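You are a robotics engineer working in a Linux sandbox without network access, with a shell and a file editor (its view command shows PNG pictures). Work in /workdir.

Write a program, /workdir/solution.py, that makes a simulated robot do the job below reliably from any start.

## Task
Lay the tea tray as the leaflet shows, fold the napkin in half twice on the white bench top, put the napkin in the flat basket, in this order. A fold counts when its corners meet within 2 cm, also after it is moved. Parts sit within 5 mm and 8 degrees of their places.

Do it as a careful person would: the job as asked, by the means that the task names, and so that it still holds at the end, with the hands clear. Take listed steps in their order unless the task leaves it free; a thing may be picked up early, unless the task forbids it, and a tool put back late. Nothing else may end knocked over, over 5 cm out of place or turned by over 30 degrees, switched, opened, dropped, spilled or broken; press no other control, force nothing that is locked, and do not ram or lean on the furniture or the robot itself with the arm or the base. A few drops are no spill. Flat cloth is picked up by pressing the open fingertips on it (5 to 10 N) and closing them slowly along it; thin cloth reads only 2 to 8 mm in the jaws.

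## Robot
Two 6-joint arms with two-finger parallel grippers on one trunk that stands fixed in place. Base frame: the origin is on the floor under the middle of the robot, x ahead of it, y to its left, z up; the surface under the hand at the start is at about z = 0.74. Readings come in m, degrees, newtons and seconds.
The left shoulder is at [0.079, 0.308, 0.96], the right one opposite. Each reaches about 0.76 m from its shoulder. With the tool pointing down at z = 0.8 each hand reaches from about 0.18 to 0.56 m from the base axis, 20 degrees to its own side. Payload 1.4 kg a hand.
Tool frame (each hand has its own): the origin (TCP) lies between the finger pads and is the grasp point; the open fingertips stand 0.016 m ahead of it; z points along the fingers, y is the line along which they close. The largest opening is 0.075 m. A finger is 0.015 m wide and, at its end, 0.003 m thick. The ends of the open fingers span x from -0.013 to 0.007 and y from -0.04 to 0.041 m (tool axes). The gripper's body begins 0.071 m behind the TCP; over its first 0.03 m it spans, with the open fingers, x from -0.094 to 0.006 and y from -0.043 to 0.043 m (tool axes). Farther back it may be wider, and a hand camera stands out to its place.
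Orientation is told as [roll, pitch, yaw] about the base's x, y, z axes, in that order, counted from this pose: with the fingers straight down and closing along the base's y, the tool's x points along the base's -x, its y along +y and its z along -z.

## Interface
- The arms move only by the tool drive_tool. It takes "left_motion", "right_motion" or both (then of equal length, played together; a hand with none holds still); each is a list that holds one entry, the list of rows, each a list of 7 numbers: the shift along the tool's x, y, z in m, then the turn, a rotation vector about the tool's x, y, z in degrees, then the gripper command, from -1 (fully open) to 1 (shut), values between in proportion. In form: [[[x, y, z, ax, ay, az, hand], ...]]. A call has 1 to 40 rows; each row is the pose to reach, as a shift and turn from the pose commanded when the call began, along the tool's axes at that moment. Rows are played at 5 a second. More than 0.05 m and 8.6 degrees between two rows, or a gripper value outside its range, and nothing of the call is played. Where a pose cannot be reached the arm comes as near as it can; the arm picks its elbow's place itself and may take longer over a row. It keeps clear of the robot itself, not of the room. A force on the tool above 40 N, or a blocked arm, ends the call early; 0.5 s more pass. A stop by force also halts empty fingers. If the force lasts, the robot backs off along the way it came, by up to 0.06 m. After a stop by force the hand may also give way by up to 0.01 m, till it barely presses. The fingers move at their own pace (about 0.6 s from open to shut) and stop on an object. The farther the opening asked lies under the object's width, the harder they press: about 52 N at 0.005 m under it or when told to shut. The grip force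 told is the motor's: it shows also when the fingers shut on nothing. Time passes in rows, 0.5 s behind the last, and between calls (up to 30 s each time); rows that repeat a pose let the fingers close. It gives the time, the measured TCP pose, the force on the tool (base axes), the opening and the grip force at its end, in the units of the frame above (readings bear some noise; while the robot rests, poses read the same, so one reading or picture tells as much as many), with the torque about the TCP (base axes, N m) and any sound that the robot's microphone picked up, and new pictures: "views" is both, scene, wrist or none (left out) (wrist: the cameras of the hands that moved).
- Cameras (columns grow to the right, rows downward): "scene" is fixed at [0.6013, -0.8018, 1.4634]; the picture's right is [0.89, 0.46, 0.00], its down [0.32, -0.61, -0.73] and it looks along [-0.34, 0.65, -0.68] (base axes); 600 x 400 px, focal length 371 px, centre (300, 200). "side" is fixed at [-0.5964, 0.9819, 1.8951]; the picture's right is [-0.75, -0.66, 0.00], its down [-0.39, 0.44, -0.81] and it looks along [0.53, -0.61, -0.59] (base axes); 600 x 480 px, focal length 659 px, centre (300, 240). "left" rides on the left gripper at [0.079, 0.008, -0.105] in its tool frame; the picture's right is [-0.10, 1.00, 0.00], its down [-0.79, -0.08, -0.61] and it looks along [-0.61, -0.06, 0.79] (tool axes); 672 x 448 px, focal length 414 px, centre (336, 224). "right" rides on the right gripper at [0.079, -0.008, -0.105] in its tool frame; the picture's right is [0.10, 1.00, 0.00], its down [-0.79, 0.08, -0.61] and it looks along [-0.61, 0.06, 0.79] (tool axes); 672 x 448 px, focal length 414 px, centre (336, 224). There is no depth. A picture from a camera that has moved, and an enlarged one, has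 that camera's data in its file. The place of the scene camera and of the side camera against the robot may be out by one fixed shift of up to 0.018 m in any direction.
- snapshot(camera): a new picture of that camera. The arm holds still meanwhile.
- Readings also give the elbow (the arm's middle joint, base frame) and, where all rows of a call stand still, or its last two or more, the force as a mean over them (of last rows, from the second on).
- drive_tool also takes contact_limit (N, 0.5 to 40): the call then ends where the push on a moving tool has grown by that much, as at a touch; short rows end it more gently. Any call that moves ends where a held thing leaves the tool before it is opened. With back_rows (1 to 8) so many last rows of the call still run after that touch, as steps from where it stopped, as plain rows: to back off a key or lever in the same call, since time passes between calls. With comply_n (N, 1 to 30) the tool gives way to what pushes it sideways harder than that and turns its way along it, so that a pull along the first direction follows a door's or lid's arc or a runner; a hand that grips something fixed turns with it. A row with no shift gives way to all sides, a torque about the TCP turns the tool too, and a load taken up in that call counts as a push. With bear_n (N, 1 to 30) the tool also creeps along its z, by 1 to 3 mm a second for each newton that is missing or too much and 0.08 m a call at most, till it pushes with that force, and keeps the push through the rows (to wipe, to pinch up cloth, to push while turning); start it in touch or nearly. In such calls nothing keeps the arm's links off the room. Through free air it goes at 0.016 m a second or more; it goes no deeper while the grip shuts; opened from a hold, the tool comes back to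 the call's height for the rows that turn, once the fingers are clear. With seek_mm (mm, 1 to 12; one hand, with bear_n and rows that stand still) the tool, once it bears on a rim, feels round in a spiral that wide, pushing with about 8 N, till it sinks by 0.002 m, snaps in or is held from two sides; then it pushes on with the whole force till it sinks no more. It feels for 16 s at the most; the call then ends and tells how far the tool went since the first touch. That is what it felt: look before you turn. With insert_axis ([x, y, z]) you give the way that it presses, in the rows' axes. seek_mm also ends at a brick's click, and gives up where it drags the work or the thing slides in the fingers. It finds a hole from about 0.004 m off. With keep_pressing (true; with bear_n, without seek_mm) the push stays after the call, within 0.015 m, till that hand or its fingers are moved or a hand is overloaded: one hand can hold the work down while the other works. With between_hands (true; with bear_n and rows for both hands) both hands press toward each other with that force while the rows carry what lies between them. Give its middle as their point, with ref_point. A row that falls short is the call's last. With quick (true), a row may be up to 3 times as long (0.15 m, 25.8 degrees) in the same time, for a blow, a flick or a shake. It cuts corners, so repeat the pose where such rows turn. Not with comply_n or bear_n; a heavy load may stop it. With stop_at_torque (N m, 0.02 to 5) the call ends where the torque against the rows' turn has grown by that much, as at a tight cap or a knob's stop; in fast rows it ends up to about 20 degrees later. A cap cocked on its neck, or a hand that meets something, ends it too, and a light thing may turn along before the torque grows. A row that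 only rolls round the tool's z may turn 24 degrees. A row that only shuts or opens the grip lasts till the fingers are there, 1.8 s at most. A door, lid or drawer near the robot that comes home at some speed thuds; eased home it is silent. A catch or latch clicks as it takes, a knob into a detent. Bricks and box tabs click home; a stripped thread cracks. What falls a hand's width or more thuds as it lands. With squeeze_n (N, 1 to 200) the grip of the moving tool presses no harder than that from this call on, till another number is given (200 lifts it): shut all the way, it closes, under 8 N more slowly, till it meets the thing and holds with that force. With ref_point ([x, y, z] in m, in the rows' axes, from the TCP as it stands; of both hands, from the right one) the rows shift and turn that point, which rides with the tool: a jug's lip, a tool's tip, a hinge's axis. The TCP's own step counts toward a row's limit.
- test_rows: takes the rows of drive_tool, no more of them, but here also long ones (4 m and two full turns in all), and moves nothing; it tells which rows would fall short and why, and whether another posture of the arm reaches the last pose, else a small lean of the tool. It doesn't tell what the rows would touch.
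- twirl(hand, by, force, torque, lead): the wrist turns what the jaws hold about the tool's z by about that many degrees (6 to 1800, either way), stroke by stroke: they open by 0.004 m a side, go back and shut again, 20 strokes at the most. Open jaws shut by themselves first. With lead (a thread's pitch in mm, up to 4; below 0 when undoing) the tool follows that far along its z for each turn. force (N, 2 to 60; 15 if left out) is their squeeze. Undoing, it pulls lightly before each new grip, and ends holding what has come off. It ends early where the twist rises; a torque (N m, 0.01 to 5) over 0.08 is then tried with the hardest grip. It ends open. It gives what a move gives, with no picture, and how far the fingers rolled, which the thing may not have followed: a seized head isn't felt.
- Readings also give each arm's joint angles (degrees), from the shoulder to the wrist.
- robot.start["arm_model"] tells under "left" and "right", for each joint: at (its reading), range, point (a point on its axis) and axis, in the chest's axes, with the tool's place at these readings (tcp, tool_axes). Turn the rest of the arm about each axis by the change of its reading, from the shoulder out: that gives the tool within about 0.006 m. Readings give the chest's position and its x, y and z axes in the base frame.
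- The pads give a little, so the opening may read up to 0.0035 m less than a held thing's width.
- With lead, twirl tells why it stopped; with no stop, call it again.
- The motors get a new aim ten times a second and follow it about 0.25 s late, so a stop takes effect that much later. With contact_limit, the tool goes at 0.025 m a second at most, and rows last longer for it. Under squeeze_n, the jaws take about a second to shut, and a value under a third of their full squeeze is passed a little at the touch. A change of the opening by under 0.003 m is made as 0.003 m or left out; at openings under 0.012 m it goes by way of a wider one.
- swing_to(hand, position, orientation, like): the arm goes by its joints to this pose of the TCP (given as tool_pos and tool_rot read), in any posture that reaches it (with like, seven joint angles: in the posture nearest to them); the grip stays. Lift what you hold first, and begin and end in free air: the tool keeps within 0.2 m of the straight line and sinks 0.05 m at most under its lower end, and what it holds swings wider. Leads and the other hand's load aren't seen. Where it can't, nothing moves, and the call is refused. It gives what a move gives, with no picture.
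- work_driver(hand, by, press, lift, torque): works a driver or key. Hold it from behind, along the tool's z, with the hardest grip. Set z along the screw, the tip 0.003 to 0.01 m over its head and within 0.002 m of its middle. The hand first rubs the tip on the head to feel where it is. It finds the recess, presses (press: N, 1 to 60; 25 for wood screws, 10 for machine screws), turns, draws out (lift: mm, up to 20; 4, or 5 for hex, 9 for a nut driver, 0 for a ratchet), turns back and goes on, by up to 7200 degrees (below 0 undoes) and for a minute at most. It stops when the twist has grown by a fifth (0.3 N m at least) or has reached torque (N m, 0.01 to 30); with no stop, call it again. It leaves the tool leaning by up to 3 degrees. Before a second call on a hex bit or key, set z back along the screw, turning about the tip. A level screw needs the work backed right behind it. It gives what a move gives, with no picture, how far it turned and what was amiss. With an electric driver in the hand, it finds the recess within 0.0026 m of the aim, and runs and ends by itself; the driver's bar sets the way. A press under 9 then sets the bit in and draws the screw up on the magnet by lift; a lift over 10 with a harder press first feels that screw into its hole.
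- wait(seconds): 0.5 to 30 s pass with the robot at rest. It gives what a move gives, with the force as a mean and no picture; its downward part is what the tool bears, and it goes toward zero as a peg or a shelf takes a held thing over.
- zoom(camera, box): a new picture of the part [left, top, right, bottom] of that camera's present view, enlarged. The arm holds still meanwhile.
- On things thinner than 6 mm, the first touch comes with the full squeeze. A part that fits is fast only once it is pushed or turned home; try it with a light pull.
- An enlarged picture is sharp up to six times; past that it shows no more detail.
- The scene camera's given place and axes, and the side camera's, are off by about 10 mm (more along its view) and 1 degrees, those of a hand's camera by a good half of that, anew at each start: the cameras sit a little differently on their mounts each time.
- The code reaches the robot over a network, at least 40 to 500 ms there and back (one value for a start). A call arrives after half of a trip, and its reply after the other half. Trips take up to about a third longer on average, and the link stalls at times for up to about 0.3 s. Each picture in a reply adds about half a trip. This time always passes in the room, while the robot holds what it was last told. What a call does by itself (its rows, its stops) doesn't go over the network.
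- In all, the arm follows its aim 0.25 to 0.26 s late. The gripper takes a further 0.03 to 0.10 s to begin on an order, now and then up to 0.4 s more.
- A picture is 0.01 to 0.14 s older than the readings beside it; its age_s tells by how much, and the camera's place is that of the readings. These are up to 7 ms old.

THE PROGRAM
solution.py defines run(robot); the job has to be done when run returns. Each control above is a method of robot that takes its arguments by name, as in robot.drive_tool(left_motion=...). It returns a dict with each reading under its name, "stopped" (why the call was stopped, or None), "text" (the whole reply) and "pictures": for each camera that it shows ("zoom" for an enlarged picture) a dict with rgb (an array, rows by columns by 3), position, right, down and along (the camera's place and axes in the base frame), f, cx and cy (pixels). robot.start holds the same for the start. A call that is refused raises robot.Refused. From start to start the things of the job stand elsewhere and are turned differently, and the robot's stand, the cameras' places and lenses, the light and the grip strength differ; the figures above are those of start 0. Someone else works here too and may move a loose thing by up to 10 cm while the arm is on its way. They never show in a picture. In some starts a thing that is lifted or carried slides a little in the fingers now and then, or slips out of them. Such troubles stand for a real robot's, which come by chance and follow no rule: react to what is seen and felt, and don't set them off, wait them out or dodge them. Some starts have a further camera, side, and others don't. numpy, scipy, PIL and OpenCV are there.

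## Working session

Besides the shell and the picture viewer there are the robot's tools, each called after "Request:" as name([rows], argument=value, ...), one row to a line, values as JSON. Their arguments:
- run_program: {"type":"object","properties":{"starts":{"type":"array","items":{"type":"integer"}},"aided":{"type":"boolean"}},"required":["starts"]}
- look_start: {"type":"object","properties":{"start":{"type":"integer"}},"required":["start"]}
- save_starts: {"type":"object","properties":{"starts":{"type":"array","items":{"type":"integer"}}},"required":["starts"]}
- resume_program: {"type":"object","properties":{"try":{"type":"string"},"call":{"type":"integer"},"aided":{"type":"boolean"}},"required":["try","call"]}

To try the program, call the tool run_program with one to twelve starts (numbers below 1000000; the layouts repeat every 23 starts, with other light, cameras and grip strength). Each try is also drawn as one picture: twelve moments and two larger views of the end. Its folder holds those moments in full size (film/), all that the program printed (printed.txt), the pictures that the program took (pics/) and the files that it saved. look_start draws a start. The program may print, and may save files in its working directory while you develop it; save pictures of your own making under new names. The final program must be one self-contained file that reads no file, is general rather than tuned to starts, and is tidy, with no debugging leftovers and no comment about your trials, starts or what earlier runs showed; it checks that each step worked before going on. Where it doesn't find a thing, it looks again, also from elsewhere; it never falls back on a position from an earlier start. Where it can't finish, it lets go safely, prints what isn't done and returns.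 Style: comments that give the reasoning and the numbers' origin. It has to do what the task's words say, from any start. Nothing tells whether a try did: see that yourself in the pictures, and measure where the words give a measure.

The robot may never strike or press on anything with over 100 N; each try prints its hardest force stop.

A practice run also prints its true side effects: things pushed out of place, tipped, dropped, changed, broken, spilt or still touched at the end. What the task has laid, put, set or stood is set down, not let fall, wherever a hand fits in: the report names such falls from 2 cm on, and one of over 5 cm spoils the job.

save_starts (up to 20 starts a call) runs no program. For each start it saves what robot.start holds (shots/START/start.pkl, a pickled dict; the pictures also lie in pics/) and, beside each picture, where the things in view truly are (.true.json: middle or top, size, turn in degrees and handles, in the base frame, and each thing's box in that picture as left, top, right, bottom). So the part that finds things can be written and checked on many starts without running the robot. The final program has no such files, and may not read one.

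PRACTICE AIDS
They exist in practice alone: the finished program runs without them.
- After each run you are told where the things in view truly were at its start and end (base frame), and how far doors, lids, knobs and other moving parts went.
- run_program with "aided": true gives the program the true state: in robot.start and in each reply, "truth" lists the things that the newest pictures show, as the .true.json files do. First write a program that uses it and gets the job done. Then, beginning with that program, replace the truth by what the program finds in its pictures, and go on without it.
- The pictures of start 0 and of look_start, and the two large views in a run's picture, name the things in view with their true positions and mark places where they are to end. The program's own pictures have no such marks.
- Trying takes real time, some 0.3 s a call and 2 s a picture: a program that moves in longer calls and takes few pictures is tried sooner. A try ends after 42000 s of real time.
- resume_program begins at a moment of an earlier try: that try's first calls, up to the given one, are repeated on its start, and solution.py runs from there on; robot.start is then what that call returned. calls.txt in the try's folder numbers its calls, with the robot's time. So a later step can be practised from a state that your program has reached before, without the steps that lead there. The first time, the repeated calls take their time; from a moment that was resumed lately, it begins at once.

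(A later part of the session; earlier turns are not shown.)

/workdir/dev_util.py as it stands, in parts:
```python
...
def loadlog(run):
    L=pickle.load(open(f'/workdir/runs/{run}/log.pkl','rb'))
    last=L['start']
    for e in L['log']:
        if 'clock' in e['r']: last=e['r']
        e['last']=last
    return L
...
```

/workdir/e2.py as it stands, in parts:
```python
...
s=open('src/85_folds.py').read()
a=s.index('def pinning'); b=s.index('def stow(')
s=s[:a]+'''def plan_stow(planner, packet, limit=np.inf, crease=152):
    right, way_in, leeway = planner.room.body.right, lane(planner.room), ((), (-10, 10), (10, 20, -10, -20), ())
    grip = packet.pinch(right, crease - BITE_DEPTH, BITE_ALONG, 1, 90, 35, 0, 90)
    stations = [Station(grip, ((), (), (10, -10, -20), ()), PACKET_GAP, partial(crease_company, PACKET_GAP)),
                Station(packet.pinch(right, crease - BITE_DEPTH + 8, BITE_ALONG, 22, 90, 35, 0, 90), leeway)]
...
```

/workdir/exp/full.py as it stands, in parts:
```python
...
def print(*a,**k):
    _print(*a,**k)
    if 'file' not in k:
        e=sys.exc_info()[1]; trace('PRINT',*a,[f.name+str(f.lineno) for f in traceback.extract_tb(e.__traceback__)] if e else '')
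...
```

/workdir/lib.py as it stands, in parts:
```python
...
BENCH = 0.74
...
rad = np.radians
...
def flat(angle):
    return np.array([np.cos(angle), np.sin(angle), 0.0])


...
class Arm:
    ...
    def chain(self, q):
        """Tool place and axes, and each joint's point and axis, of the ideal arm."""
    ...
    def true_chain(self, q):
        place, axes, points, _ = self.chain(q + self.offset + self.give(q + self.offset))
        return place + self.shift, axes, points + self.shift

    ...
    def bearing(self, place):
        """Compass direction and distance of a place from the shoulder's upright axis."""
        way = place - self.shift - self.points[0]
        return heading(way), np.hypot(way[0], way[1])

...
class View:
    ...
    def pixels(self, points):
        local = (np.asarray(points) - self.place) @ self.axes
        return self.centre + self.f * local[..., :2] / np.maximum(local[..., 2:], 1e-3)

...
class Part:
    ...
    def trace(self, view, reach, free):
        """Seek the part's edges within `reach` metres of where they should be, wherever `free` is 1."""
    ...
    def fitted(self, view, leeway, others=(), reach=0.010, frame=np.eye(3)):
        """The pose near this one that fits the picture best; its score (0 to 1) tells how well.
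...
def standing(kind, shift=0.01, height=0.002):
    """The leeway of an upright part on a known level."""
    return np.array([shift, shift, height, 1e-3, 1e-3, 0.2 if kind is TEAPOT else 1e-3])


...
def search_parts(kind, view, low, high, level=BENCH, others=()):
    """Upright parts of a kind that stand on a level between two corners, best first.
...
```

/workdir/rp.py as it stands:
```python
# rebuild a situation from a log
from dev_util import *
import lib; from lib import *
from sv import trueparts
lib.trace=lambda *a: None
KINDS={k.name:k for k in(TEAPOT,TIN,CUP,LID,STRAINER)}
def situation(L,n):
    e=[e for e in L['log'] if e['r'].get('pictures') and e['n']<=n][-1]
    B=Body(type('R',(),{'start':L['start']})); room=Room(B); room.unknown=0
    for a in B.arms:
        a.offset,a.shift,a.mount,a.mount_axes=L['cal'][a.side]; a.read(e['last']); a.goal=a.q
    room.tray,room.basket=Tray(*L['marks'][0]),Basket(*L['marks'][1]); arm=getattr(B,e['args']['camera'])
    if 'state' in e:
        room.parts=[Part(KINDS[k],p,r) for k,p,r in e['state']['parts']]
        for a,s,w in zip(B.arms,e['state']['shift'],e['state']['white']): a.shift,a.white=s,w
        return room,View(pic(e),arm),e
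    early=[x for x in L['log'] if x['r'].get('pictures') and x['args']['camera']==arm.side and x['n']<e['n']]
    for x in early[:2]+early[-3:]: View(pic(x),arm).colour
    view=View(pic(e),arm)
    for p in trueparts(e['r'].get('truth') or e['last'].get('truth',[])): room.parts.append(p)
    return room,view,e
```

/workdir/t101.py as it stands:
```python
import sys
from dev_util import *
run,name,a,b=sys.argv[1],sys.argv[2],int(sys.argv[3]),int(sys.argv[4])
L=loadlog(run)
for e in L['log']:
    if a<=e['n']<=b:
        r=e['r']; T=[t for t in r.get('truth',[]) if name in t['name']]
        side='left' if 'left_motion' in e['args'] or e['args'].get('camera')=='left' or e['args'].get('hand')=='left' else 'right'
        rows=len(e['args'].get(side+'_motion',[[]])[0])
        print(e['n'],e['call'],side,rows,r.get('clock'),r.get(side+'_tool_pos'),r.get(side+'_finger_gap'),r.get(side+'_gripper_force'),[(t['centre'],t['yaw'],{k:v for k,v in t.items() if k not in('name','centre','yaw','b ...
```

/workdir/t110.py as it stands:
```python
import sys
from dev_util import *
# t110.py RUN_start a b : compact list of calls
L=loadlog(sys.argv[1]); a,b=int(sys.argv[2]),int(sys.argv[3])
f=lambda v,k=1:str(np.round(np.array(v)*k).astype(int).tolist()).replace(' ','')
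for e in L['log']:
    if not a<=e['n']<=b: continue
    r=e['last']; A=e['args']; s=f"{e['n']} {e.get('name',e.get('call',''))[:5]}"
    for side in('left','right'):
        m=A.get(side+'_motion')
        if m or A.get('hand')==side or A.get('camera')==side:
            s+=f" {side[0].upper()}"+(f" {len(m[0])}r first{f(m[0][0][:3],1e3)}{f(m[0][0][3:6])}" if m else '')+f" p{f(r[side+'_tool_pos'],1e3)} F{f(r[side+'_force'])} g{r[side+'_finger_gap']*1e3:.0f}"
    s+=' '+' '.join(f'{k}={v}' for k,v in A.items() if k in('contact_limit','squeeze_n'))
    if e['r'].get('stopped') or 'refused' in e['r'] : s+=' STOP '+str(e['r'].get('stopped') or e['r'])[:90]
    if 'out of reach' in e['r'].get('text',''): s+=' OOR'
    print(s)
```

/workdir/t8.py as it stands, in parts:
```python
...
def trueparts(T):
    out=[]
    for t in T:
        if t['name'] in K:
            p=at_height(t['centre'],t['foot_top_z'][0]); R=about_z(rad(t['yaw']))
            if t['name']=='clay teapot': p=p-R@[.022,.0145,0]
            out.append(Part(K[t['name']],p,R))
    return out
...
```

View /workdir/v/a.png

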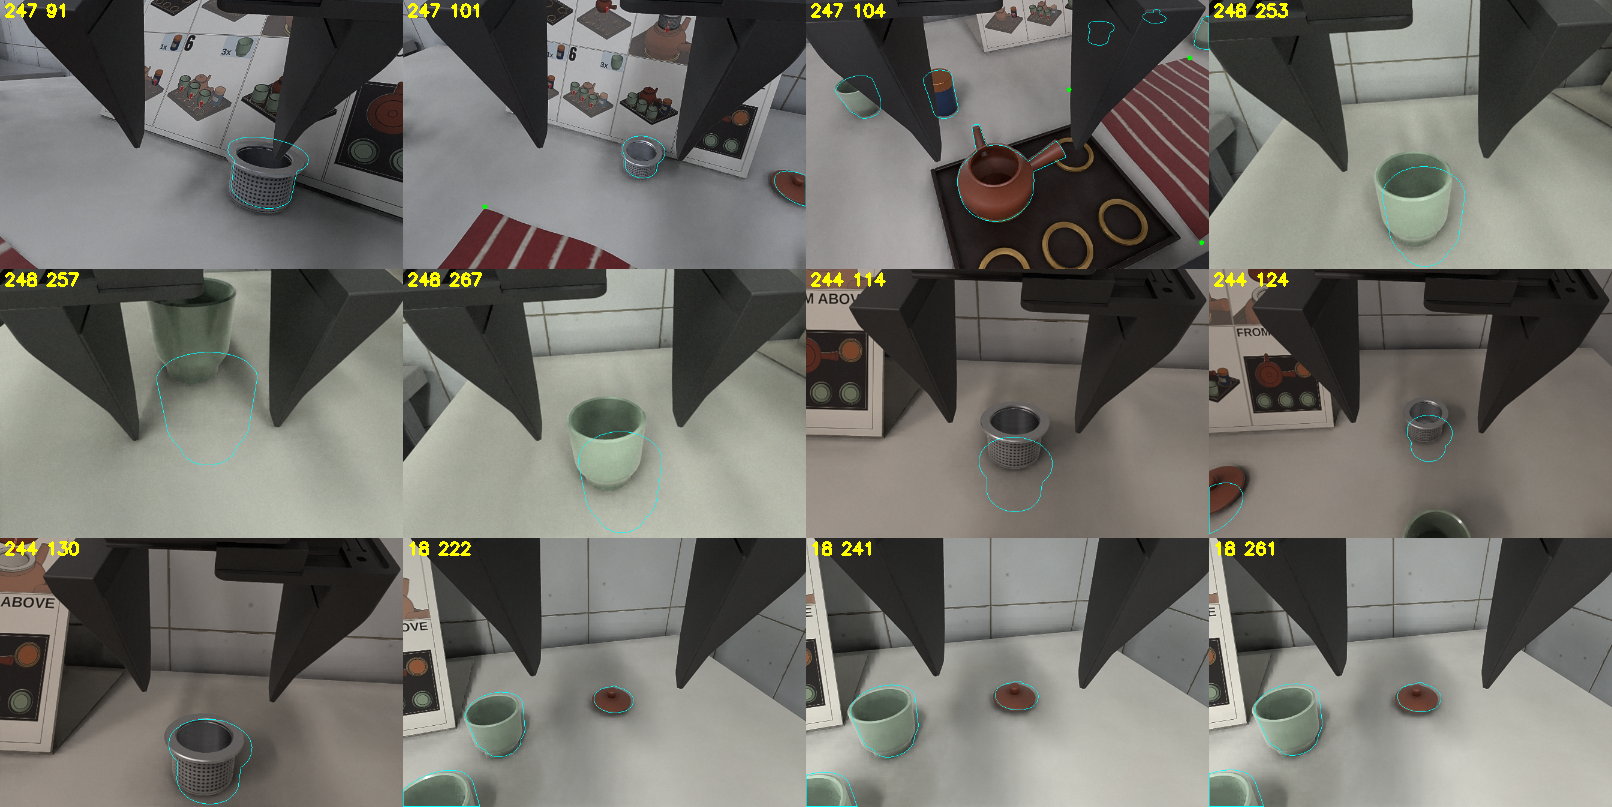

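```bash
cd /workdir; cat > t114.py <<'E'
from rp import *
import glob,re
rows=[]
for d in sorted(glob.glob('runs/04[24]_start*')):
    try: L=loadlog(d[5:])
    except Exception: continue
    ns=[(int(m[1]),m[2]) for m in(re.match(r'(\d+) look (\w+)',l) for l in open(d+'/trace.txt')) if m]
    E={e['n']:e for e in L['log']}
    for n,kind in ns:
        e=E[n]; s=e['args'].get('camera')
        if not s or e['last'][s+'_joint angles'][3]>(70 if L['cal'][s][1][0]>.012 else 46): continue
        room,view,e=situation(L,n); a=view.arm
        P=[p for p in trueparts(e['r']['truth']) if p.kind.name==kind and p.place[2]<.745]
        if not P: continue
        p=min(P,key=lambda p:np.linalg.norm(view.pixels(p.middle)-[336,140]))
        found=search_parts(p.kind,view,p.place-.075,p.place+.075,BENCH)+[p.fitted(view,standing(p.kind,.012,.004),reach=.012)]
        f=max(found,key=lambda f:f.score); rad_=flat(a.bearing(p.place)[0])
        pts=a.true_chain(view.q)[2]; ax=a.chain(view.q+a.offset)[3][1]; w=pts[3]-(pts[1]-a.shift); w0=pts[3]-pts[1]
        perp=lambda w:np.linalg.norm(w-ax*(ax@w))
        rows.append((round(perp(w)*1e3),round(perp(w0)*1e3),d[-3:],n,s[0],round(np.degrees(view.q[2])),round(a.shift@rad_*1e3),round((f.place-p.place)@rad_*1e3),round(f.score,1)))
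for r in sorted(rows): print(*r)
for q in(14,22,31,44,55,62): 
    pts=a.chain(rad([0,40,q,60,90,0]))[2]; w=pts[3]-pts[1]; print(q,round(np.hypot(w[0],w[2])*1e3,1))
E
timeout 550 python3 t114.py | awk '{printf "%s | ", $0; if (NR%4==0) print ""}'
```

```text
471 459 211 281 r 68 14 -5 0.7 | 474 459 248 360 r 68 17 5 0.7 | 475 459 225 378 r 68 17 6 0.6 | 476 464 211 285 r 66 14 -5 0.8 | 
480 455 244 222 r 70 34 4 1.0 | 480 468 242 317 r 64 13 -1 0.7 | 482 468 248 329 r 64 17 6 0.8 | 483 474 211 315 r 60 11 -9 0.8 | 
484 464 225 294 l 66 22 5 0.8 | 484 469 225 217 r 63 17 4 0.8 | 484 470 248 179 r 63 16 2 1.0 | 484 495 230 59 l 47 -12 0 0.9 | 
485 465 225 298 l 65 22 2 0.6 | 485 465 248 277 l 65 22 6 0.7 | 485 470 225 350 r 62 17 6 0.6 | 485 471 225 347 r 62 17 7 0.7 | 
485 471 248 331 r 62 17 5 0.8 | 486 465 248 279 l 65 22 2 0.7 | 488 476 242 321 r 59 13 -2 0.7 | 491 496 239 122 r 46 -4 1 1.0 | 
491 497 230 274 r 45 -5 1 0.7 | 491 497 235 387 r 45 -4 5 0.9 | 492 462 244 199 r 67 34 5 1.0 | 492 497 247 101 r 45 -2 0 0.9 | 
493 482 248 173 r 56 16 2 0.9 | 493 497 207 288 r 45 -3 2 0.7 | 493 499 230 278 r 43 -5 -2 0.6 | 493 500 228 255 r 43 -6 -2 0.8 | 
494 479 248 182 r 58 16 4 0.8 | 494 481 248 103 r 57 16 2 0.9 | 494 498 207 292 r 44 -3 0 0.6 | 494 500 230 90 r 43 -5 -2 0.9 | 
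495 462 244 134 r 67 36 7 0.9 | 495 483 242 91 r 55 13 -2 0.9 | 495 500 239 126 r 42 -4 2 1.0 | 495 501 230 87 r 42 -5 -2 0.8 | 
496 484 225 215 r 55 17 4 0.9 | 496 486 211 88 r 53 13 -7 0.8 | 496 501 207 94 r 42 -4 0 0.9 | 497 476 225 118 l 59 23 0 0.8 | 
497 477 248 74 l 59 23 0 0.8 | 497 479 225 112 l 58 23 3 0.8 | 497 483 225 146 r 55 17 4 0.9 | 497 486 242 145 r 53 12 -2 0.9 | 
497 488 211 312 r 52 11 -10 0.8 | 497 498 236 252 l 44 -1 3 0.6 | 497 502 207 91 r 41 -4 0 0.8 | 498 470 244 274 r 62 36 6 1.0 | 
498 471 244 258 r 62 36 6 1.0 | 498 477 225 75 l 59 23 0 0.8 | 498 482 225 220 r 56 17 5 0.6 | 498 484 225 241 l 54 16 7 1.0 | 
498 484 248 201 l 55 16 8 1.0 | 499 485 248 105 r 54 16 3 0.8 | 499 488 211 92 r 52 13 -5 0.7 | 499 496 232 308 r 46 4 1 0.8 | 
499 500 210 116 l 43 -1 1 0.7 | 500 485 248 203 l 54 16 8 1.0 | 500 486 225 168 l 53 16 7 0.9 | 500 486 248 377 l 53 16 7 0.6 | 
500 487 225 395 l 53 16 7 0.6 | 500 490 242 142 r 50 12 -3 0.8 | 501 487 225 149 r 53 17 4 0.9 | 501 487 225 398 l 52 16 7 0.7 | 
501 490 242 87 r 51 13 -2 1.0 | 501 507 242 228 l 35 -7 2 0.9 | 502 470 244 130 r 63 36 8 0.9 | 502 488 225 244 l 52 16 7 1.0 | 
502 488 248 123 l 52 16 7 0.8 | 502 488 248 381 l 52 16 9 0.6 | 502 500 247 59 l 43 4 -3 0.8 | 502 503 236 242 l 40 -1 3 0.6 | 
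502 505 239 59 l 37 -4 0 0.8 | 502 506 239 63 l 37 -4 0 0.8 | 503 489 225 172 l 51 16 8 0.9 | 504 502 211 59 l 40 1 -4 0.8 | 
505 491 248 127 l 50 16 8 0.8 | 506 489 248 275 l 51 22 14 1.0 | 512 492 225 71 l 49 23 0 0.8 | 513 493 225 114 l 48 23 0 0.8 | 
513 493 248 71 l 48 23 0 0.9 | 513 504 208 114 r 39 12 4 1.0 | 514 503 242 259 r 39 13 8 0.8 | 516 490 244 124 r 51 36 30 0.7 | 
516 506 208 118 r 36 12 5 0.9 | 518 498 248 253 l 44 22 15 0.8 | 519 499 248 267 l 43 22 25 0.7 | 520 489 244 114 r 51 36 46 0.6 | 
520 508 242 263 r 34 13 4 0.8 | 521 495 244 193 r 47 34 37 0.5 | 529 499 244 248 r 44 36 65 0.3 | 530 500 244 205 r 42 34 12 1.0 | 
530 500 244 264 r 43 36 68 0.3 | 530 501 244 201 r 41 34 11 1.0 | 532 502 244 280 r 41 36 72 0.3 | 532 504 244 228 r 39 34 37 0.3 | 
532 512 248 257 l 29 22 41 0.1 | 535 507 244 183 r 35 34 46 0.3 | 14 516.2 | 22 514.9 | 
31 510.4 | 44 498.3 | 55 483.1 | 62 471.1 | 
```

```bash
cd /workdir; awk '$1>=298 && $1<=346' runs/044_start247/trace.txt | cut -c1-140; python3 t110.py 044_start247 305 336; python3 t101.py 044_start247 cup 305 336 | grep snapshot | python3 -c "
import sys,re
for l in sys.stdin: print(l.split()[0],re.findall(r'\(\[[^)]*\)',l))" | cut -c1-330; for s in 235 250 251 248 242; do echo "=== $s"; grep -E "PRINT|STOP|unseen" runs/044_start$s/trace.txt | cut -c1-170 | head -14; done
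```

```text
298 ring [-0.2,5.7,-0.6] 
298 CHECK cup 0.97 [-0.9,1.7,3.3] 0.0 0.0
298 HOP cup right True 2.4 [0.281,0.081,0.748] [(-16, 24), (59, 24)]
300 look cup 0.76 [-0.6,-3.7,-5.4]
304 look cup 0.84 [-0.5,0.5,3.1]
309 grip cup 0.054 [-2.3,2.6,-3.3]
311 load 1.0 [-1.1,-0.5,2.3] [-0.4,0.3,0.]
313 load 0.42 [-17.5,-31.3,11.] [-11.8,7.5,-0.]
313 ring [-2.6,8.4,-2.7] 
318 load 0.19 [-11.9,-21.5,1.1] [-4.3,1.2,0.]
318 ring [-1.7,8.2,-3.3] 
322 PRINT Trying again: the place of the cup is not where it was. ['bring1876', 'put_down1729']
326 load 0.21 [-19.2,-25.,9.3] [-14.7,14.7,-0.]
328 load 0.46 [-17.6,3.2,-1.8] [-4.6,-8.6,-0.]
343 LANDMARK unseen
346 look cup 0.43 [10.4,-5.4,-1.2]
305 drive R 7r first[-3,1,2][0,-1,0] p[575,-536,785] F[-7,2,1] g75 
306 drive R 1r first[-6,-1,-4][0,-2,-1] p[577,-538,787] F[-12,6,1] g75 
307 drive R 1r first[0,2,1][-1,0,0] p[580,-538,788] F[5,-4,0] g75 
308 drive R 1r first[5,0,1][0,1,0] p[577,-537,783] F[10,-4,0] g75 
309 drive R 2r first[0,0,0][0,0,0] p[575,-535,782] F[-2,1,0] g54 squeeze_n=15
310 drive R 4r first[-2,0,-6][0,-1,0] p[566,-530,795] F[-2,0,-4] g54 
311 snaps R p[566,-530,795] F[-2,0,-4] g54 
312 drive R 26r first[14,9,-1][-2,1,-1] p[276,64,812] F[-2,-6,0] g54 
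313 snaps R p[276,64,812] F[-2,-6,0] g54 
314 drive R 3r first[-3,1,6][1,-1,1] p[278,83,800] F[-2,-6,2] g54 
315 drive R 1r first[1,4,2][-1,0,0] p[279,84,799] F[0,-3,4] g54 
316 drive R 1r first[5,1,0][0,1,0] p[278,85,798] F[0,-3,3] g54 
317 drive R 1r first[2,1,0][0,0,0] p[278,85,798] F[0,-3,3] g54 
318 snaps R p[278,85,798] F[0,-3,3] g54 
319 drive R 2r first[-1,-3,0][0,0,0] p[279,85,798] F[-1,-2,3] g54 
320 drive R 1r first[4,1,0][0,1,1] p[278,85,798] F[-1,-4,2] g54 
321 drive R 1r first[8,0,2][0,1,0] p[280,85,797] F[-1,-2,4] g54 
322 drive R 1r first[2,5,-1][0,1,0] p[278,86,797] F[2,1,3] g54 
323 swing L p[227,554,1025] F[0,0,0] g75 
324 drive L 1r first[0,0,0][0,0,0] p[227,554,1025] F[0,0,0] g75 
325 swing R p[280,86,798] F[1,2,0] g54 
326 snaps R p[280,86,798] F[1,2,0] g54 
327 drive R 27r first[10,-10,-7][1,0,3] p[573,-532,807] F[-14,8,-1] g54 
328 snaps R p[573,-532,807] F[-14,8,-1] g54 
329 drive R 6r first[4,1,6][0,0,0] p[573,-531,787] F[0,0,1] g54 contact_limit=18
330 drive R 2r first[0,0,0][0,0,0] p[573,-530,786] F[-4,2,2] g65 
331 drive R 6r first[-7,-3,-17][0,-1,0] p[548,-525,839] F[8,-3,0] g65 
332 drive R 3r first[-9,0,-10][0,-1,0] p[548,-526,865] F[0,1,-2] g65 
333 drive R 11r first[11,-5,-13][1,1,2] p[222,-546,1022] F[2,-2,3] g75 
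334 drive L 14r first[17,-8,-3][1,1,3] p[256,188,973] F[-4,3,-2] g75 
335 snaps L p[256,188,973] F[-4,3,-2] g75 
336 drive L 8r first[-2,-5,0][0,0,-4] p[258,121,973] F[-2,3,-2] g75 
311 ["([0.278, 0.235, 0.776], 146.0, {'tilt': 0, 'foot_top_z': [0.748, 0.804]})", "([0.278, 0.16, 0.776], -138.0, {'tilt': 0, 'foot_top_z': [0.748, 0.804]})", "([0.565, -0.532, 0.78], -111.0, {'tilt': 1, 'foot_top_z': [0.752, 0.809]})"]
313 ["([0.278, 0.236, 0.776], 145.0, {'tilt': 0, 'foot_top_z': [0.748, 0.804]})", "([0.278, 0.162, 0.776], -138.0, {'tilt': 0, 'foot_top_z': [0.748, 0.804]})", "([0.268, 0.05, 0.79], -38.0, {'tilt': 45, 'foot_top_z': [0.746, 0.834]})"]
318 ["([0.278, 0.236, 0.776], 145.0, {'tilt': 0, 'foot_top_z': [0.748, 0.804]})", "([0.278, 0.162, 0.776], -138.0, {'tilt': 0, 'foot_top_z': [0.748, 0.804]})", "([0.27, 0.069, 0.781], -35.0, {'tilt': 57, 'foot_top_z': [0.738, 0.825]})"]
326 ["([0.278, 0.236, 0.776], 145.0, {'tilt': 0, 'foot_top_z': [0.748, 0.804]})", "([0.278, 0.162, 0.776], -138.0, {'tilt': 0, 'foot_top_z': [0.748, 0.804]})", "([0.27, 0.069, 0.781], -35.0, {'tilt': 59, 'foot_top_z': [0.738, 0.824]})"]
328 ["([0.278, 0.236, 0.776], 145.0, {'tilt': 0, 'foot_top_z': [0.748, 0.804]})", "([0.278, 0.161, 0.776], -138.0, {'tilt': 0, 'foot_top_z': [0.748, 0.804]})", "([0.554, -0.527, 0.791], -110.0, {'tilt': 57, 'foot_top_z': [0.748, 0.834]})"]
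335 ["([0.278, 0.236, 0.776], 145.0, {'tilt': 0, 'foot_top_z': [0.748, 0.804]})", "([0.278, 0.161, 0.776], -138.0, {'tilt': 0, 'foot_top_z': [0.748, 0.804]})", "([0.57, -0.536, 0.766], -107.0, {'tilt': 87, 'foot_top_z': [0.737, 0.795]})"]
=== 235
356 PRINT Trying again: the right arm does not reach that far. ['bring1876', 'put_down1726', 'glide1556']
384 LANDMARK unseen
404 PRINT Trying again: the right arm does not reach that far. ['bring1876', 'put_down1726', 'glide1556']
432 LANDMARK unseen
557 PRINT Trying again: the right hand has not got hold of the napkin. ['work_napkin2682', 'stow2661', 'take_crease2321', 'check_cloth2231']
607 PRINT Trying again: the right hand has not got hold of the napkin. ['work_napkin2682', 'stow2661', 'take_crease2321', 'check_cloth2231']
631 PRINT Trying again: the right hand has not got hold of the napkin. ['work_napkin2682', 'stow2661', 'take_crease2321', 'check_cloth2231']
641 PRINT Giving up: four attempts did not do it. ['run2711', 'g2819', 'put_napkin_away2702', 'work_napkin2691']
641 PRINT Not done: putting the napkin in the basket. 
=== 250
138 STOP None
139 PRINT Trying again: the right arm was stopped on its way. ['bring1876', 'put_down1736', 'release1745', 'glide1557', 'follow1205']
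183 PRINT Trying again: the tin is not where it was. ['bring1874', 'pick_up1628']
407 PRINT All done. 
=== 251
166 PRINT Trying again: the lid is not where it was. ['bring1874', 'pick_up1635']
466 PRINT Trying again: the end of the strip has not come up. ['work_napkin2682', 'second_fold2580', 'take_end2532', 'take_corner2505']
503 PRINT Trying again: the raised corner of the napkin is not to be seen. ['work_napkin2682', 'second_fold2580', 'take_end2532', 'take_corner2502', 'raised_corner2063']
568 PRINT Giving up: the napkin does not lie in the shape that this step needs. ['run2711', 'g2819', 'fold_napkin2697', 'work_napkin2680']
568 PRINT Not done: folding the napkin twice, putting the napkin in the basket. 
=== 248
88 ring unseen
98 ring unseen
256 STOP stopped in row 1 (left hand): the force on the tool passed its limit at 40 N (the readings are from after the stop); the commanded pose is now the measured one
257 PRINT Trying again: the cup is not where it was. ['bring1874', 'pick_up1635']
267 PRINT Trying again: the cup is not where it was. ['bring1874', 'pick_up1628']
402 ring unseen
519 PRINT Giving up: the napkin does not lie in the shape that this step needs. ['run2711', 'g2819', 'fold_napkin2697', 'work_napkin2680']
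519 PRINT Not done: folding the napkin twice, putting the napkin in the basket. 
=== 242
353 STOP stopped in row 4 (left hand): the held thing left the tool; the commanded pose is now the measured one
354 PRINT Trying again: the left arm was stopped on its way. ['bring1874', 'pick_up1646', 'follow1205']
370 LANDMARK unseen
441 PRINT Trying again: the hands do not reach the end of the strip. ['work_napkin2682', 'second_fold2580', 'take_end2524']
451 PRINT Trying again: the hands do not reach the end of the strip. ['work_napkin2682', 'second_fold2580', 'take_end2524']
461 PRINT Trying again: the hands do not reach the end of the strip. ['work_napkin2682', 'second_fold2580', 'take_end2524']
471 PRINT Trying again: the hands do not reach the end of the strip. ['work_napkin2682', 'second_fold2580', 'take_end2524']
479 PRINT Giving up: four attempts did not do it. ['run2711', 'g2819', 'fold_napkin2697', 'work_napkin2691']
479 PRINT Not done: folding the napkin twice, putting the napkin in the basket. 
```

```bash
cd /workdir; wc src/*.py; cat mk.sh; cat src/10_geometry.py src/20_arm.py
```

```text
    78    234   1873 src/10_geometry.py
   148   1038   8004 src/20_arm.py
   107    528   4803 src/25_body.py
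   133    683   6122 src/30_view.py
   244   1530  12602 src/35_calibrate.py
    98    643   5518 src/40_shapes.py
   227   1590  12483 src/45_parts.py
    40    308   2484 src/47_leaflet.py
   213   1604  11909 src/50_room.py
   160    933   7502 src/60_survey.py
   452   2912  22827 src/70_tray.py
   168   1017   8479 src/80_napkin.py
   266   1521  12125 src/82_pinch.py
   376   2576  19373 src/85_folds.py
    48    209   1875 src/90_run.py
  2758  17326 137979 total
#!/bin/sh
cd /workdir; cat src/*.py exp/devlog.py exp/cals.py exp/nap.py "$@" > solution.py
import re
from collections import namedtuple
from contextlib import suppress
from copy import copy
from functools import cache, cached_property, lru_cache, partial
from itertools import accumulate, chain, islice, product

import cv2
import numpy as np
from scipy.optimize import least_squares
from scipy.spatial import cKDTree
from scipy.spatial.distance import cdist
from scipy.spatial.transform import Rotation

BENCH = 0.74
UP = np.array([0.0, 0.0, 1.0])
FINGERS_DOWN = np.diag([-1.0, 1.0, -1.0])
rad = np.radians


class Trouble(Exception):
    """A step did not work; the caller may look again and retry."""


def turn(vector):
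    """Rotation matrix of a rotation vector."""
    return cv2.Rodrigues(np.asarray(vector, float))[0]


def turn_of(matrix):
    """Rotation vector of a rotation matrix."""
    return cv2.Rodrigues(np.asarray(matrix, float))[0].ravel()


def cross(a, b):
    """The cross product; numpy's own is slow on short vectors."""
    return a[..., [1, 2, 0]] * b[..., [2, 0, 1]] - a[..., [2, 0, 1]] * b[..., [1, 2, 0]]


def about_z(angle):
    return turn([0.0, 0.0, angle])


def hand_axes(yaw, tilt):
    """Tool axes with level jaws, the fingers leaning by tilt toward the compass direction yaw."""
    return about_z(yaw) @ turn([0.0, -tilt, 0.0]) @ FINGERS_DOWN


def wrapped(angle):
    return (angle + np.pi) % (2 * np.pi) - np.pi


def heading(vector):
    return np.arctan2(vector[1], vector[0])


def flat(angle):
    return np.array([np.cos(angle), np.sin(angle), 0.0])


def unit(vector):
    return vector / np.linalg.norm(vector, axis=-1, keepdims=True)


def at_height(point, z):
    return np.array([point[0], point[1], z])


def apart(a, b):
    """Distance of two points as seen from above."""
    return float(np.hypot(a[0] - b[0], a[1] - b[1]))


def squared_up(matrix):
    u, _, v = np.linalg.svd(matrix)
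    return u @ v


# ---------------------------------------------------------------- the arms

JOINTS = [0, 1, 3, 4, 5, 6]  # the third of the seven readings is not a joint
FULL_GAP = 0.075
FINGERTIP = 0.016  # ahead of the TCP
# Nominal place and rotation vector of each hand camera in its tool frame.
MOUNTS = {'left': ([0.0792, 0.0079, -0.1054], [-0.4969, -0.5473, 1.6017]),
          'right': ([0.0794, -0.0078, -0.1045], [-0.5336, -0.4839, 1.4153])}
# How far each joint trails its command when it slides (friction over stiffness).
FRICTION = rad([0.24, 0.65, 0.55, 0.42, 0.40, 0.40])
# The joints' stiffness in N m per radian, from how far the arm gives under a known push.
STIFFNESS = np.array([80.0, 80.0, 80.0, 10.0, 10.0, 10.0])
# How far each joint gives beyond its reading, per metre of lever to the hand's weight.
GIVE = np.array([0.0, 0.02, 0.0, 0.18, 0.2, 0.0])
# The elbow is straight at 14 degrees. Near that the arm can no longer correct its reach, and
# the joints' friction reads as a force large enough to stop it; so it stays well bent if it can.
LEAST_ELBOW, EASY_ELBOW = rad(22), rad(44)


class Arm:
    """Kinematics, calibration and state of one arm.

    Joint angles are always the motors' readings. Poses are true ones: the
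    wrist sits some degrees off its readings and the whole arm a few
    centimetres off its place, which `offset` and `shift` make good.
    """

    def __init__(self, start, side):
        model, chest = start['arm_model'][side], np.array(start['chest position'])
        self.side, self.sign = side, 1 if side == 'left' else -1
        self.model_at = rad(model['at'])[JOINTS]
        self.low, self.high = rad(model['range'])[JOINTS].T + rad([[2.5], [-2.5]])
        self.low[2] = LEAST_ELBOW
        self.points = np.array(model['point'])[JOINTS] + chest
        self.axes = unit(np.array(model['axis'])[JOINTS])
        self.twists = np.zeros((6, 4, 4))
        self.twists[:, :3] = np.dstack([cross(np.eye(3), self.axes[:, None]), cross(self.points, self.axes)])
        self.tcp = np.array(model['tcp']) + chest
        self.tool_axes = squared_up(np.array(model['tool_axes']).T)
        self.offset, self.shift = np.zeros(6), np.zeros(3)
        self.mount, self.mount_axes = np.array(MOUNTS[side][0]), turn(MOUNTS[side][1])
        self.q = self.model_at.copy()
        self.read(start)
        self.jaws = self.gap            # the opening last asked for
        self.goal = self.q.copy()       # where the joints were last meant to go
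        self.drag = np.zeros(6)         # the command's lead over that, against friction
        self.sag = np.zeros(6)          # and against load, learnt from the readings
        self.aim = self.chain(self.q)[:2]
        self.load = self.held = None    # the part in the fingers, and its pose in the tool frame
        self.way_back = None          # the move that would return it
        self.pinch = None               # where it was last sent while at the napkin
        self.white = np.full(3, 150, np.float32)  # the bench as this hand's camera last saw it

    def chain(self, q):
        """Tool place and axes, and each joint's point and axis, of the ideal arm."""
        angles = (q - self.model_at)[:, None, None]
        steps = np.eye(4) + np.sin(angles) * self.twists + (1 - np.cos(angles)) * (self.twists @ self.twists)
        frames = np.array(list(accumulate(steps, np.dot)))
        axes, places = frames[:, :3, :3], frames[:, :3, 3]
        return (axes[5] @ self.tcp + places[5], axes[5] @ self.tool_axes,
                (axes @ self.points[:, :, None])[:, :, 0] + places, (axes @ self.axes[:, :, None])[:, :, 0])

    def unchain(self, place, axes, seed, low, high):
        """Joint angles of the ideal arm for a pose, and how far they miss it."""
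        q, miss = np.clip(seed, low, high), np.inf
        for _ in range(40):
            p, r, points, directions = self.chain(q)
            error = np.concatenate([place - p, 0.2 * turn_of(axes @ r.T)])
            before, miss = miss, np.linalg.norm(error)
            if miss < 3e-5 or abs(before - miss) < 2e-3 * miss:
                break
            jacobian = np.concatenate([cross(directions, p - points).T, 0.2 * directions.T])
            step = np.linalg.solve(jacobian.T @ jacobian + 1e-5 * np.eye(6), jacobian.T @ error)
            q = np.clip(q + step * min(1.0, 0.5 / (abs(step).max() + 1e-9)), low, high)
        return q, miss

    def joints_read_at(self, place, axes):
        """Joint readings behind a pose reading, which is finer than they are."""
        return self.unchain(place, axes, self.q, self.low - 0.08, self.high + 0.08)[0]

    def read(self, reply):
        self.q = rad(reply[self.side + '_joint angles'])[JOINTS]
        axes = Rotation.from_euler('xyz', reply[self.side + '_tool_rot'], degrees=True).as_matrix()
        self.q = self.joints_read_at(np.array(reply[self.side + '_tool_pos']), axes @ FINGERS_DOWN)
        self.gap = reply[self.side + '_finger_gap']
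        self.force = np.array(reply[self.side + '_force'])

    def give(self, q):
        place, axes, points, directions = self.chain(q)
        lever = place - 0.1 * axes[:, 2] - points
        return GIVE * (directions[:, 1] * lever[:, 0] - directions[:, 0] * lever[:, 1])

    def true_chain(self, q):
        place, axes, points, _ = self.chain(q + self.offset + self.give(q + self.offset))
        return place + self.shift, axes, points + self.shift

    def pose(self, q=None):
        return self.true_chain(self.q if q is None else q)[:2]

    def bearing(self, place):
        """Compass direction and distance of a place from the shoulder's upright axis."""
        way = place - self.shift - self.points[0]
        return heading(way), np.hypot(way[0], way[1])

    def solve(self, place, axes, seed=None):
        """Joint readings that put the tool truly at this pose, or None."""
        if seed is None:
            azimuth = self.bearing(place)[0]
            twist = wrapped(heading(axes[:, 1]) - np.pi / 2 - azimuth)
            seed = np.array([-self.sign * azimuth, 0.6, 1.4, 0.9, np.pi / 2, self.sign * twist])
        q, miss = self.unchain(place - self.shift, axes, seed + self.offset,
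                               self.low + self.offset, self.high + self.offset)
        return q - self.offset - self.give(q - self.give(q)) if miss < 3e-4 else None

    def tips(self):
        place, axes = self.pose()
        return place + FINGERTIP * axes[:, 2]

    def lead_per_newton(self, q):
        """The command's lead that presses the fingertips straight down.

        A command that merely lies below the bench would also tip the hand, for the joints give unequally.
        """
        place, axes, points, directions = self.chain(q + self.offset)
        return -cross(directions, place + FINGERTIP * axes[:, 2] - points)[:, 2] / STIFFNESS

    def rows(self, track, gaps, pushes):
        """drive_tool rows for a track of joint angles, led ahead by friction, sag and the push."""
        place, axes = self.aim
        rows = []
        for q, gap, push in zip(track, gaps, pushes):
            self.drag = np.clip(self.drag + 6 * (q - self.goal), -FRICTION, FRICTION)
            self.goal = q
            lead = self.drag + self.sag + push * self.lead_per_newton(q)
            self.aim = self.chain(np.clip(q + lead, self.low - 0.035, self.high + 0.035))[:2]
            rows.append([*(axes.T @ (self.aim[0] - place)), *np.degrees(turn_of(axes.T @ self.aim[1])),
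                         np.clip(1 - 2 * gap / FULL_GAP, -1, 1)])
        self.jaws = gaps[-1]
        return [[[float(value) for value in row] for row in rows]]

    def learn_miss(self):
        """Lead the next command by what the last one missed; a joint that must turn back crosses its friction."""
        miss = self.goal - self.q
        back = (miss * self.drag < 0) & (abs(miss) > rad(0.12))
        self.drag[back] = 0.5 * FRICTION[back] * np.sign(miss[back])
        self.sag = np.clip(self.sag + 0.9 * miss, -rad(4), rad(4))
```

```bash
cd /workdir; cat src/25_body.py
```

```text
class Body:
    """Moves the arms and takes their pictures."""

    def __init__(self, robot):
        self.robot = robot
        self.left, self.right = self.arms = Arm(robot.start, 'left'), Arm(robot.start, 'right')

    def other(self, arm):
        return self.right if arm is self.left else self.left

    def take(self, reply):
        for arm in self.arms:
            arm.read(reply)
        return reply

    def play(self, tracks, gaps=None, pushes=None, cloth=False, **options):
        """Play joint tracks ({arm: rows}) of equal length; gaps and pushes give each arm's opening and downward push.

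        Limp cloth can set off the robot's slip stop while it is still held, so with `cloth` the move goes on after that.
        """
        count, first = len(next(iter(tracks.values()))), 0
        plans = {arm: (track, np.broadcast_to((gaps or {}).get(arm, arm.jaws), count),
                       np.broadcast_to((pushes or {}).get(arm, 0.0), count)) for arm, track in tracks.items()}
        while first < count:
            motions = {arm.side + '_motion': arm.rows(*(column[first:first + 40] for column in plan))
                       for arm, plan in plans.items()}
            try:
                reply = self.take(self.robot.drive_tool(**motions, **options))
            except self.robot.Refused as refusal:
                reply = {'stopped': f'refused: {refusal}'}
            slip = cloth and re.search(r'row (\d+).*left the tool', reply['stopped'] or '')
            first += int(slip[1]) if slip else 40
            if slip:
                for arm in tracks:
                    arm.goal, arm.aim = arm.q.copy(), arm.chain(arm.q)[:2]
                first = min(first, count - 1)
            elif reply['stopped'] or 'out of reach' in reply['text']:
                trace('STOP', reply['stopped'])
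                for arm in tracks:
                    self.lose_aim(arm)
                return False
        return True

    @staticmethod
    def lose_aim(arm):
        """After a stop the robot's command lies about where the arm is."""
        arm.goal, arm.drag, arm.sag = arm.q.copy(), np.zeros(6), np.zeros(6)
        arm.aim = arm.chain(arm.q)[:2]

    def renew_aim(self, arm):
        """In free air, command the present pose outright, so that the command is known again."""
        place, axes = arm.chain(arm.q)[:2]
        angles = Rotation.from_matrix(axes @ FINGERS_DOWN).as_euler('xyz', degrees=True)
        self.lose_aim(arm)
        try:
            self.take(self.robot.swing_to(hand=arm.side, position=place.tolist(), orientation=angles.tolist(),
                                          like=np.insert(np.degrees(arm.q), 2, 0.0).tolist()))
        except self.robot.Refused:
            pass

    def settle(self, arms, within=0.001, tries=4):
        """Nudge the command till the readings are at the goal."""
        for _ in range(tries):
            off = [arm for arm in arms if np.linalg.norm(arm.pose()[0] - arm.pose(arm.goal)[0]) > within]
            if not off:
                break
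            for arm in off:
                arm.learn_miss()
            self.play({arm: [arm.goal] for arm in off})

    def look(self, arm):
        picture = self.robot.snapshot(camera=arm.side)['pictures'][arm.side]
        return View(picture, arm)


def filled(corners, step):
    """Joint postures with more put between them, so that no joint turns by over `step` at once."""
    return [corners[0]] + [q for a, b in zip(corners, corners[1:])
                           for q in np.linspace(a, b, 2 + int(abs(b - a).max() / step))[1:]]


def paced(arm, corners, step, sweep=rad(6.5)):
    """Rows through joint postures, at most `step` metres and `sweep` apart, easing in and out."""
    fine = np.array(filled(corners, 0.1))
    poses = [arm.pose(q) for q in fine]
    lengths = [max(np.linalg.norm(b[0] - a[0]) / step, np.linalg.norm(turn_of(b[1] @ a[1].T)) / sweep, 1e-6)
               for a, b in zip(poses, poses[1:])]
    along = np.r_[0, np.cumsum(lengths)]
    count = int(np.ceil(along[-1] + 1))
    speeds = np.minimum(1, 0.5 * np.minimum(np.arange(1, count + 1), np.arange(count, 0, -1)))
    marks = np.cumsum(speeds) / speeds.sum() * along[-1]
    return np.array([np.interp(marks, along, column) for column in fine.T]).T


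def straight(arm, start, place, axes, spacing=0.015):
    """Postures along a straight line from posture `start` to a pose, or None."""
    p, r = arm.pose(start)
    swing = turn_of(axes @ r.T)
    count = int(max(np.linalg.norm(place - p) / spacing, np.linalg.norm(swing) / 0.12)) + 1
    track = [start]
    for t in np.arange(1, count + 1) / count:
        track.append(arm.solve(p + t * (place - p), turn(t * swing) @ r, track[-1]))
        if track[-1] is None:
            return None
    return track
```

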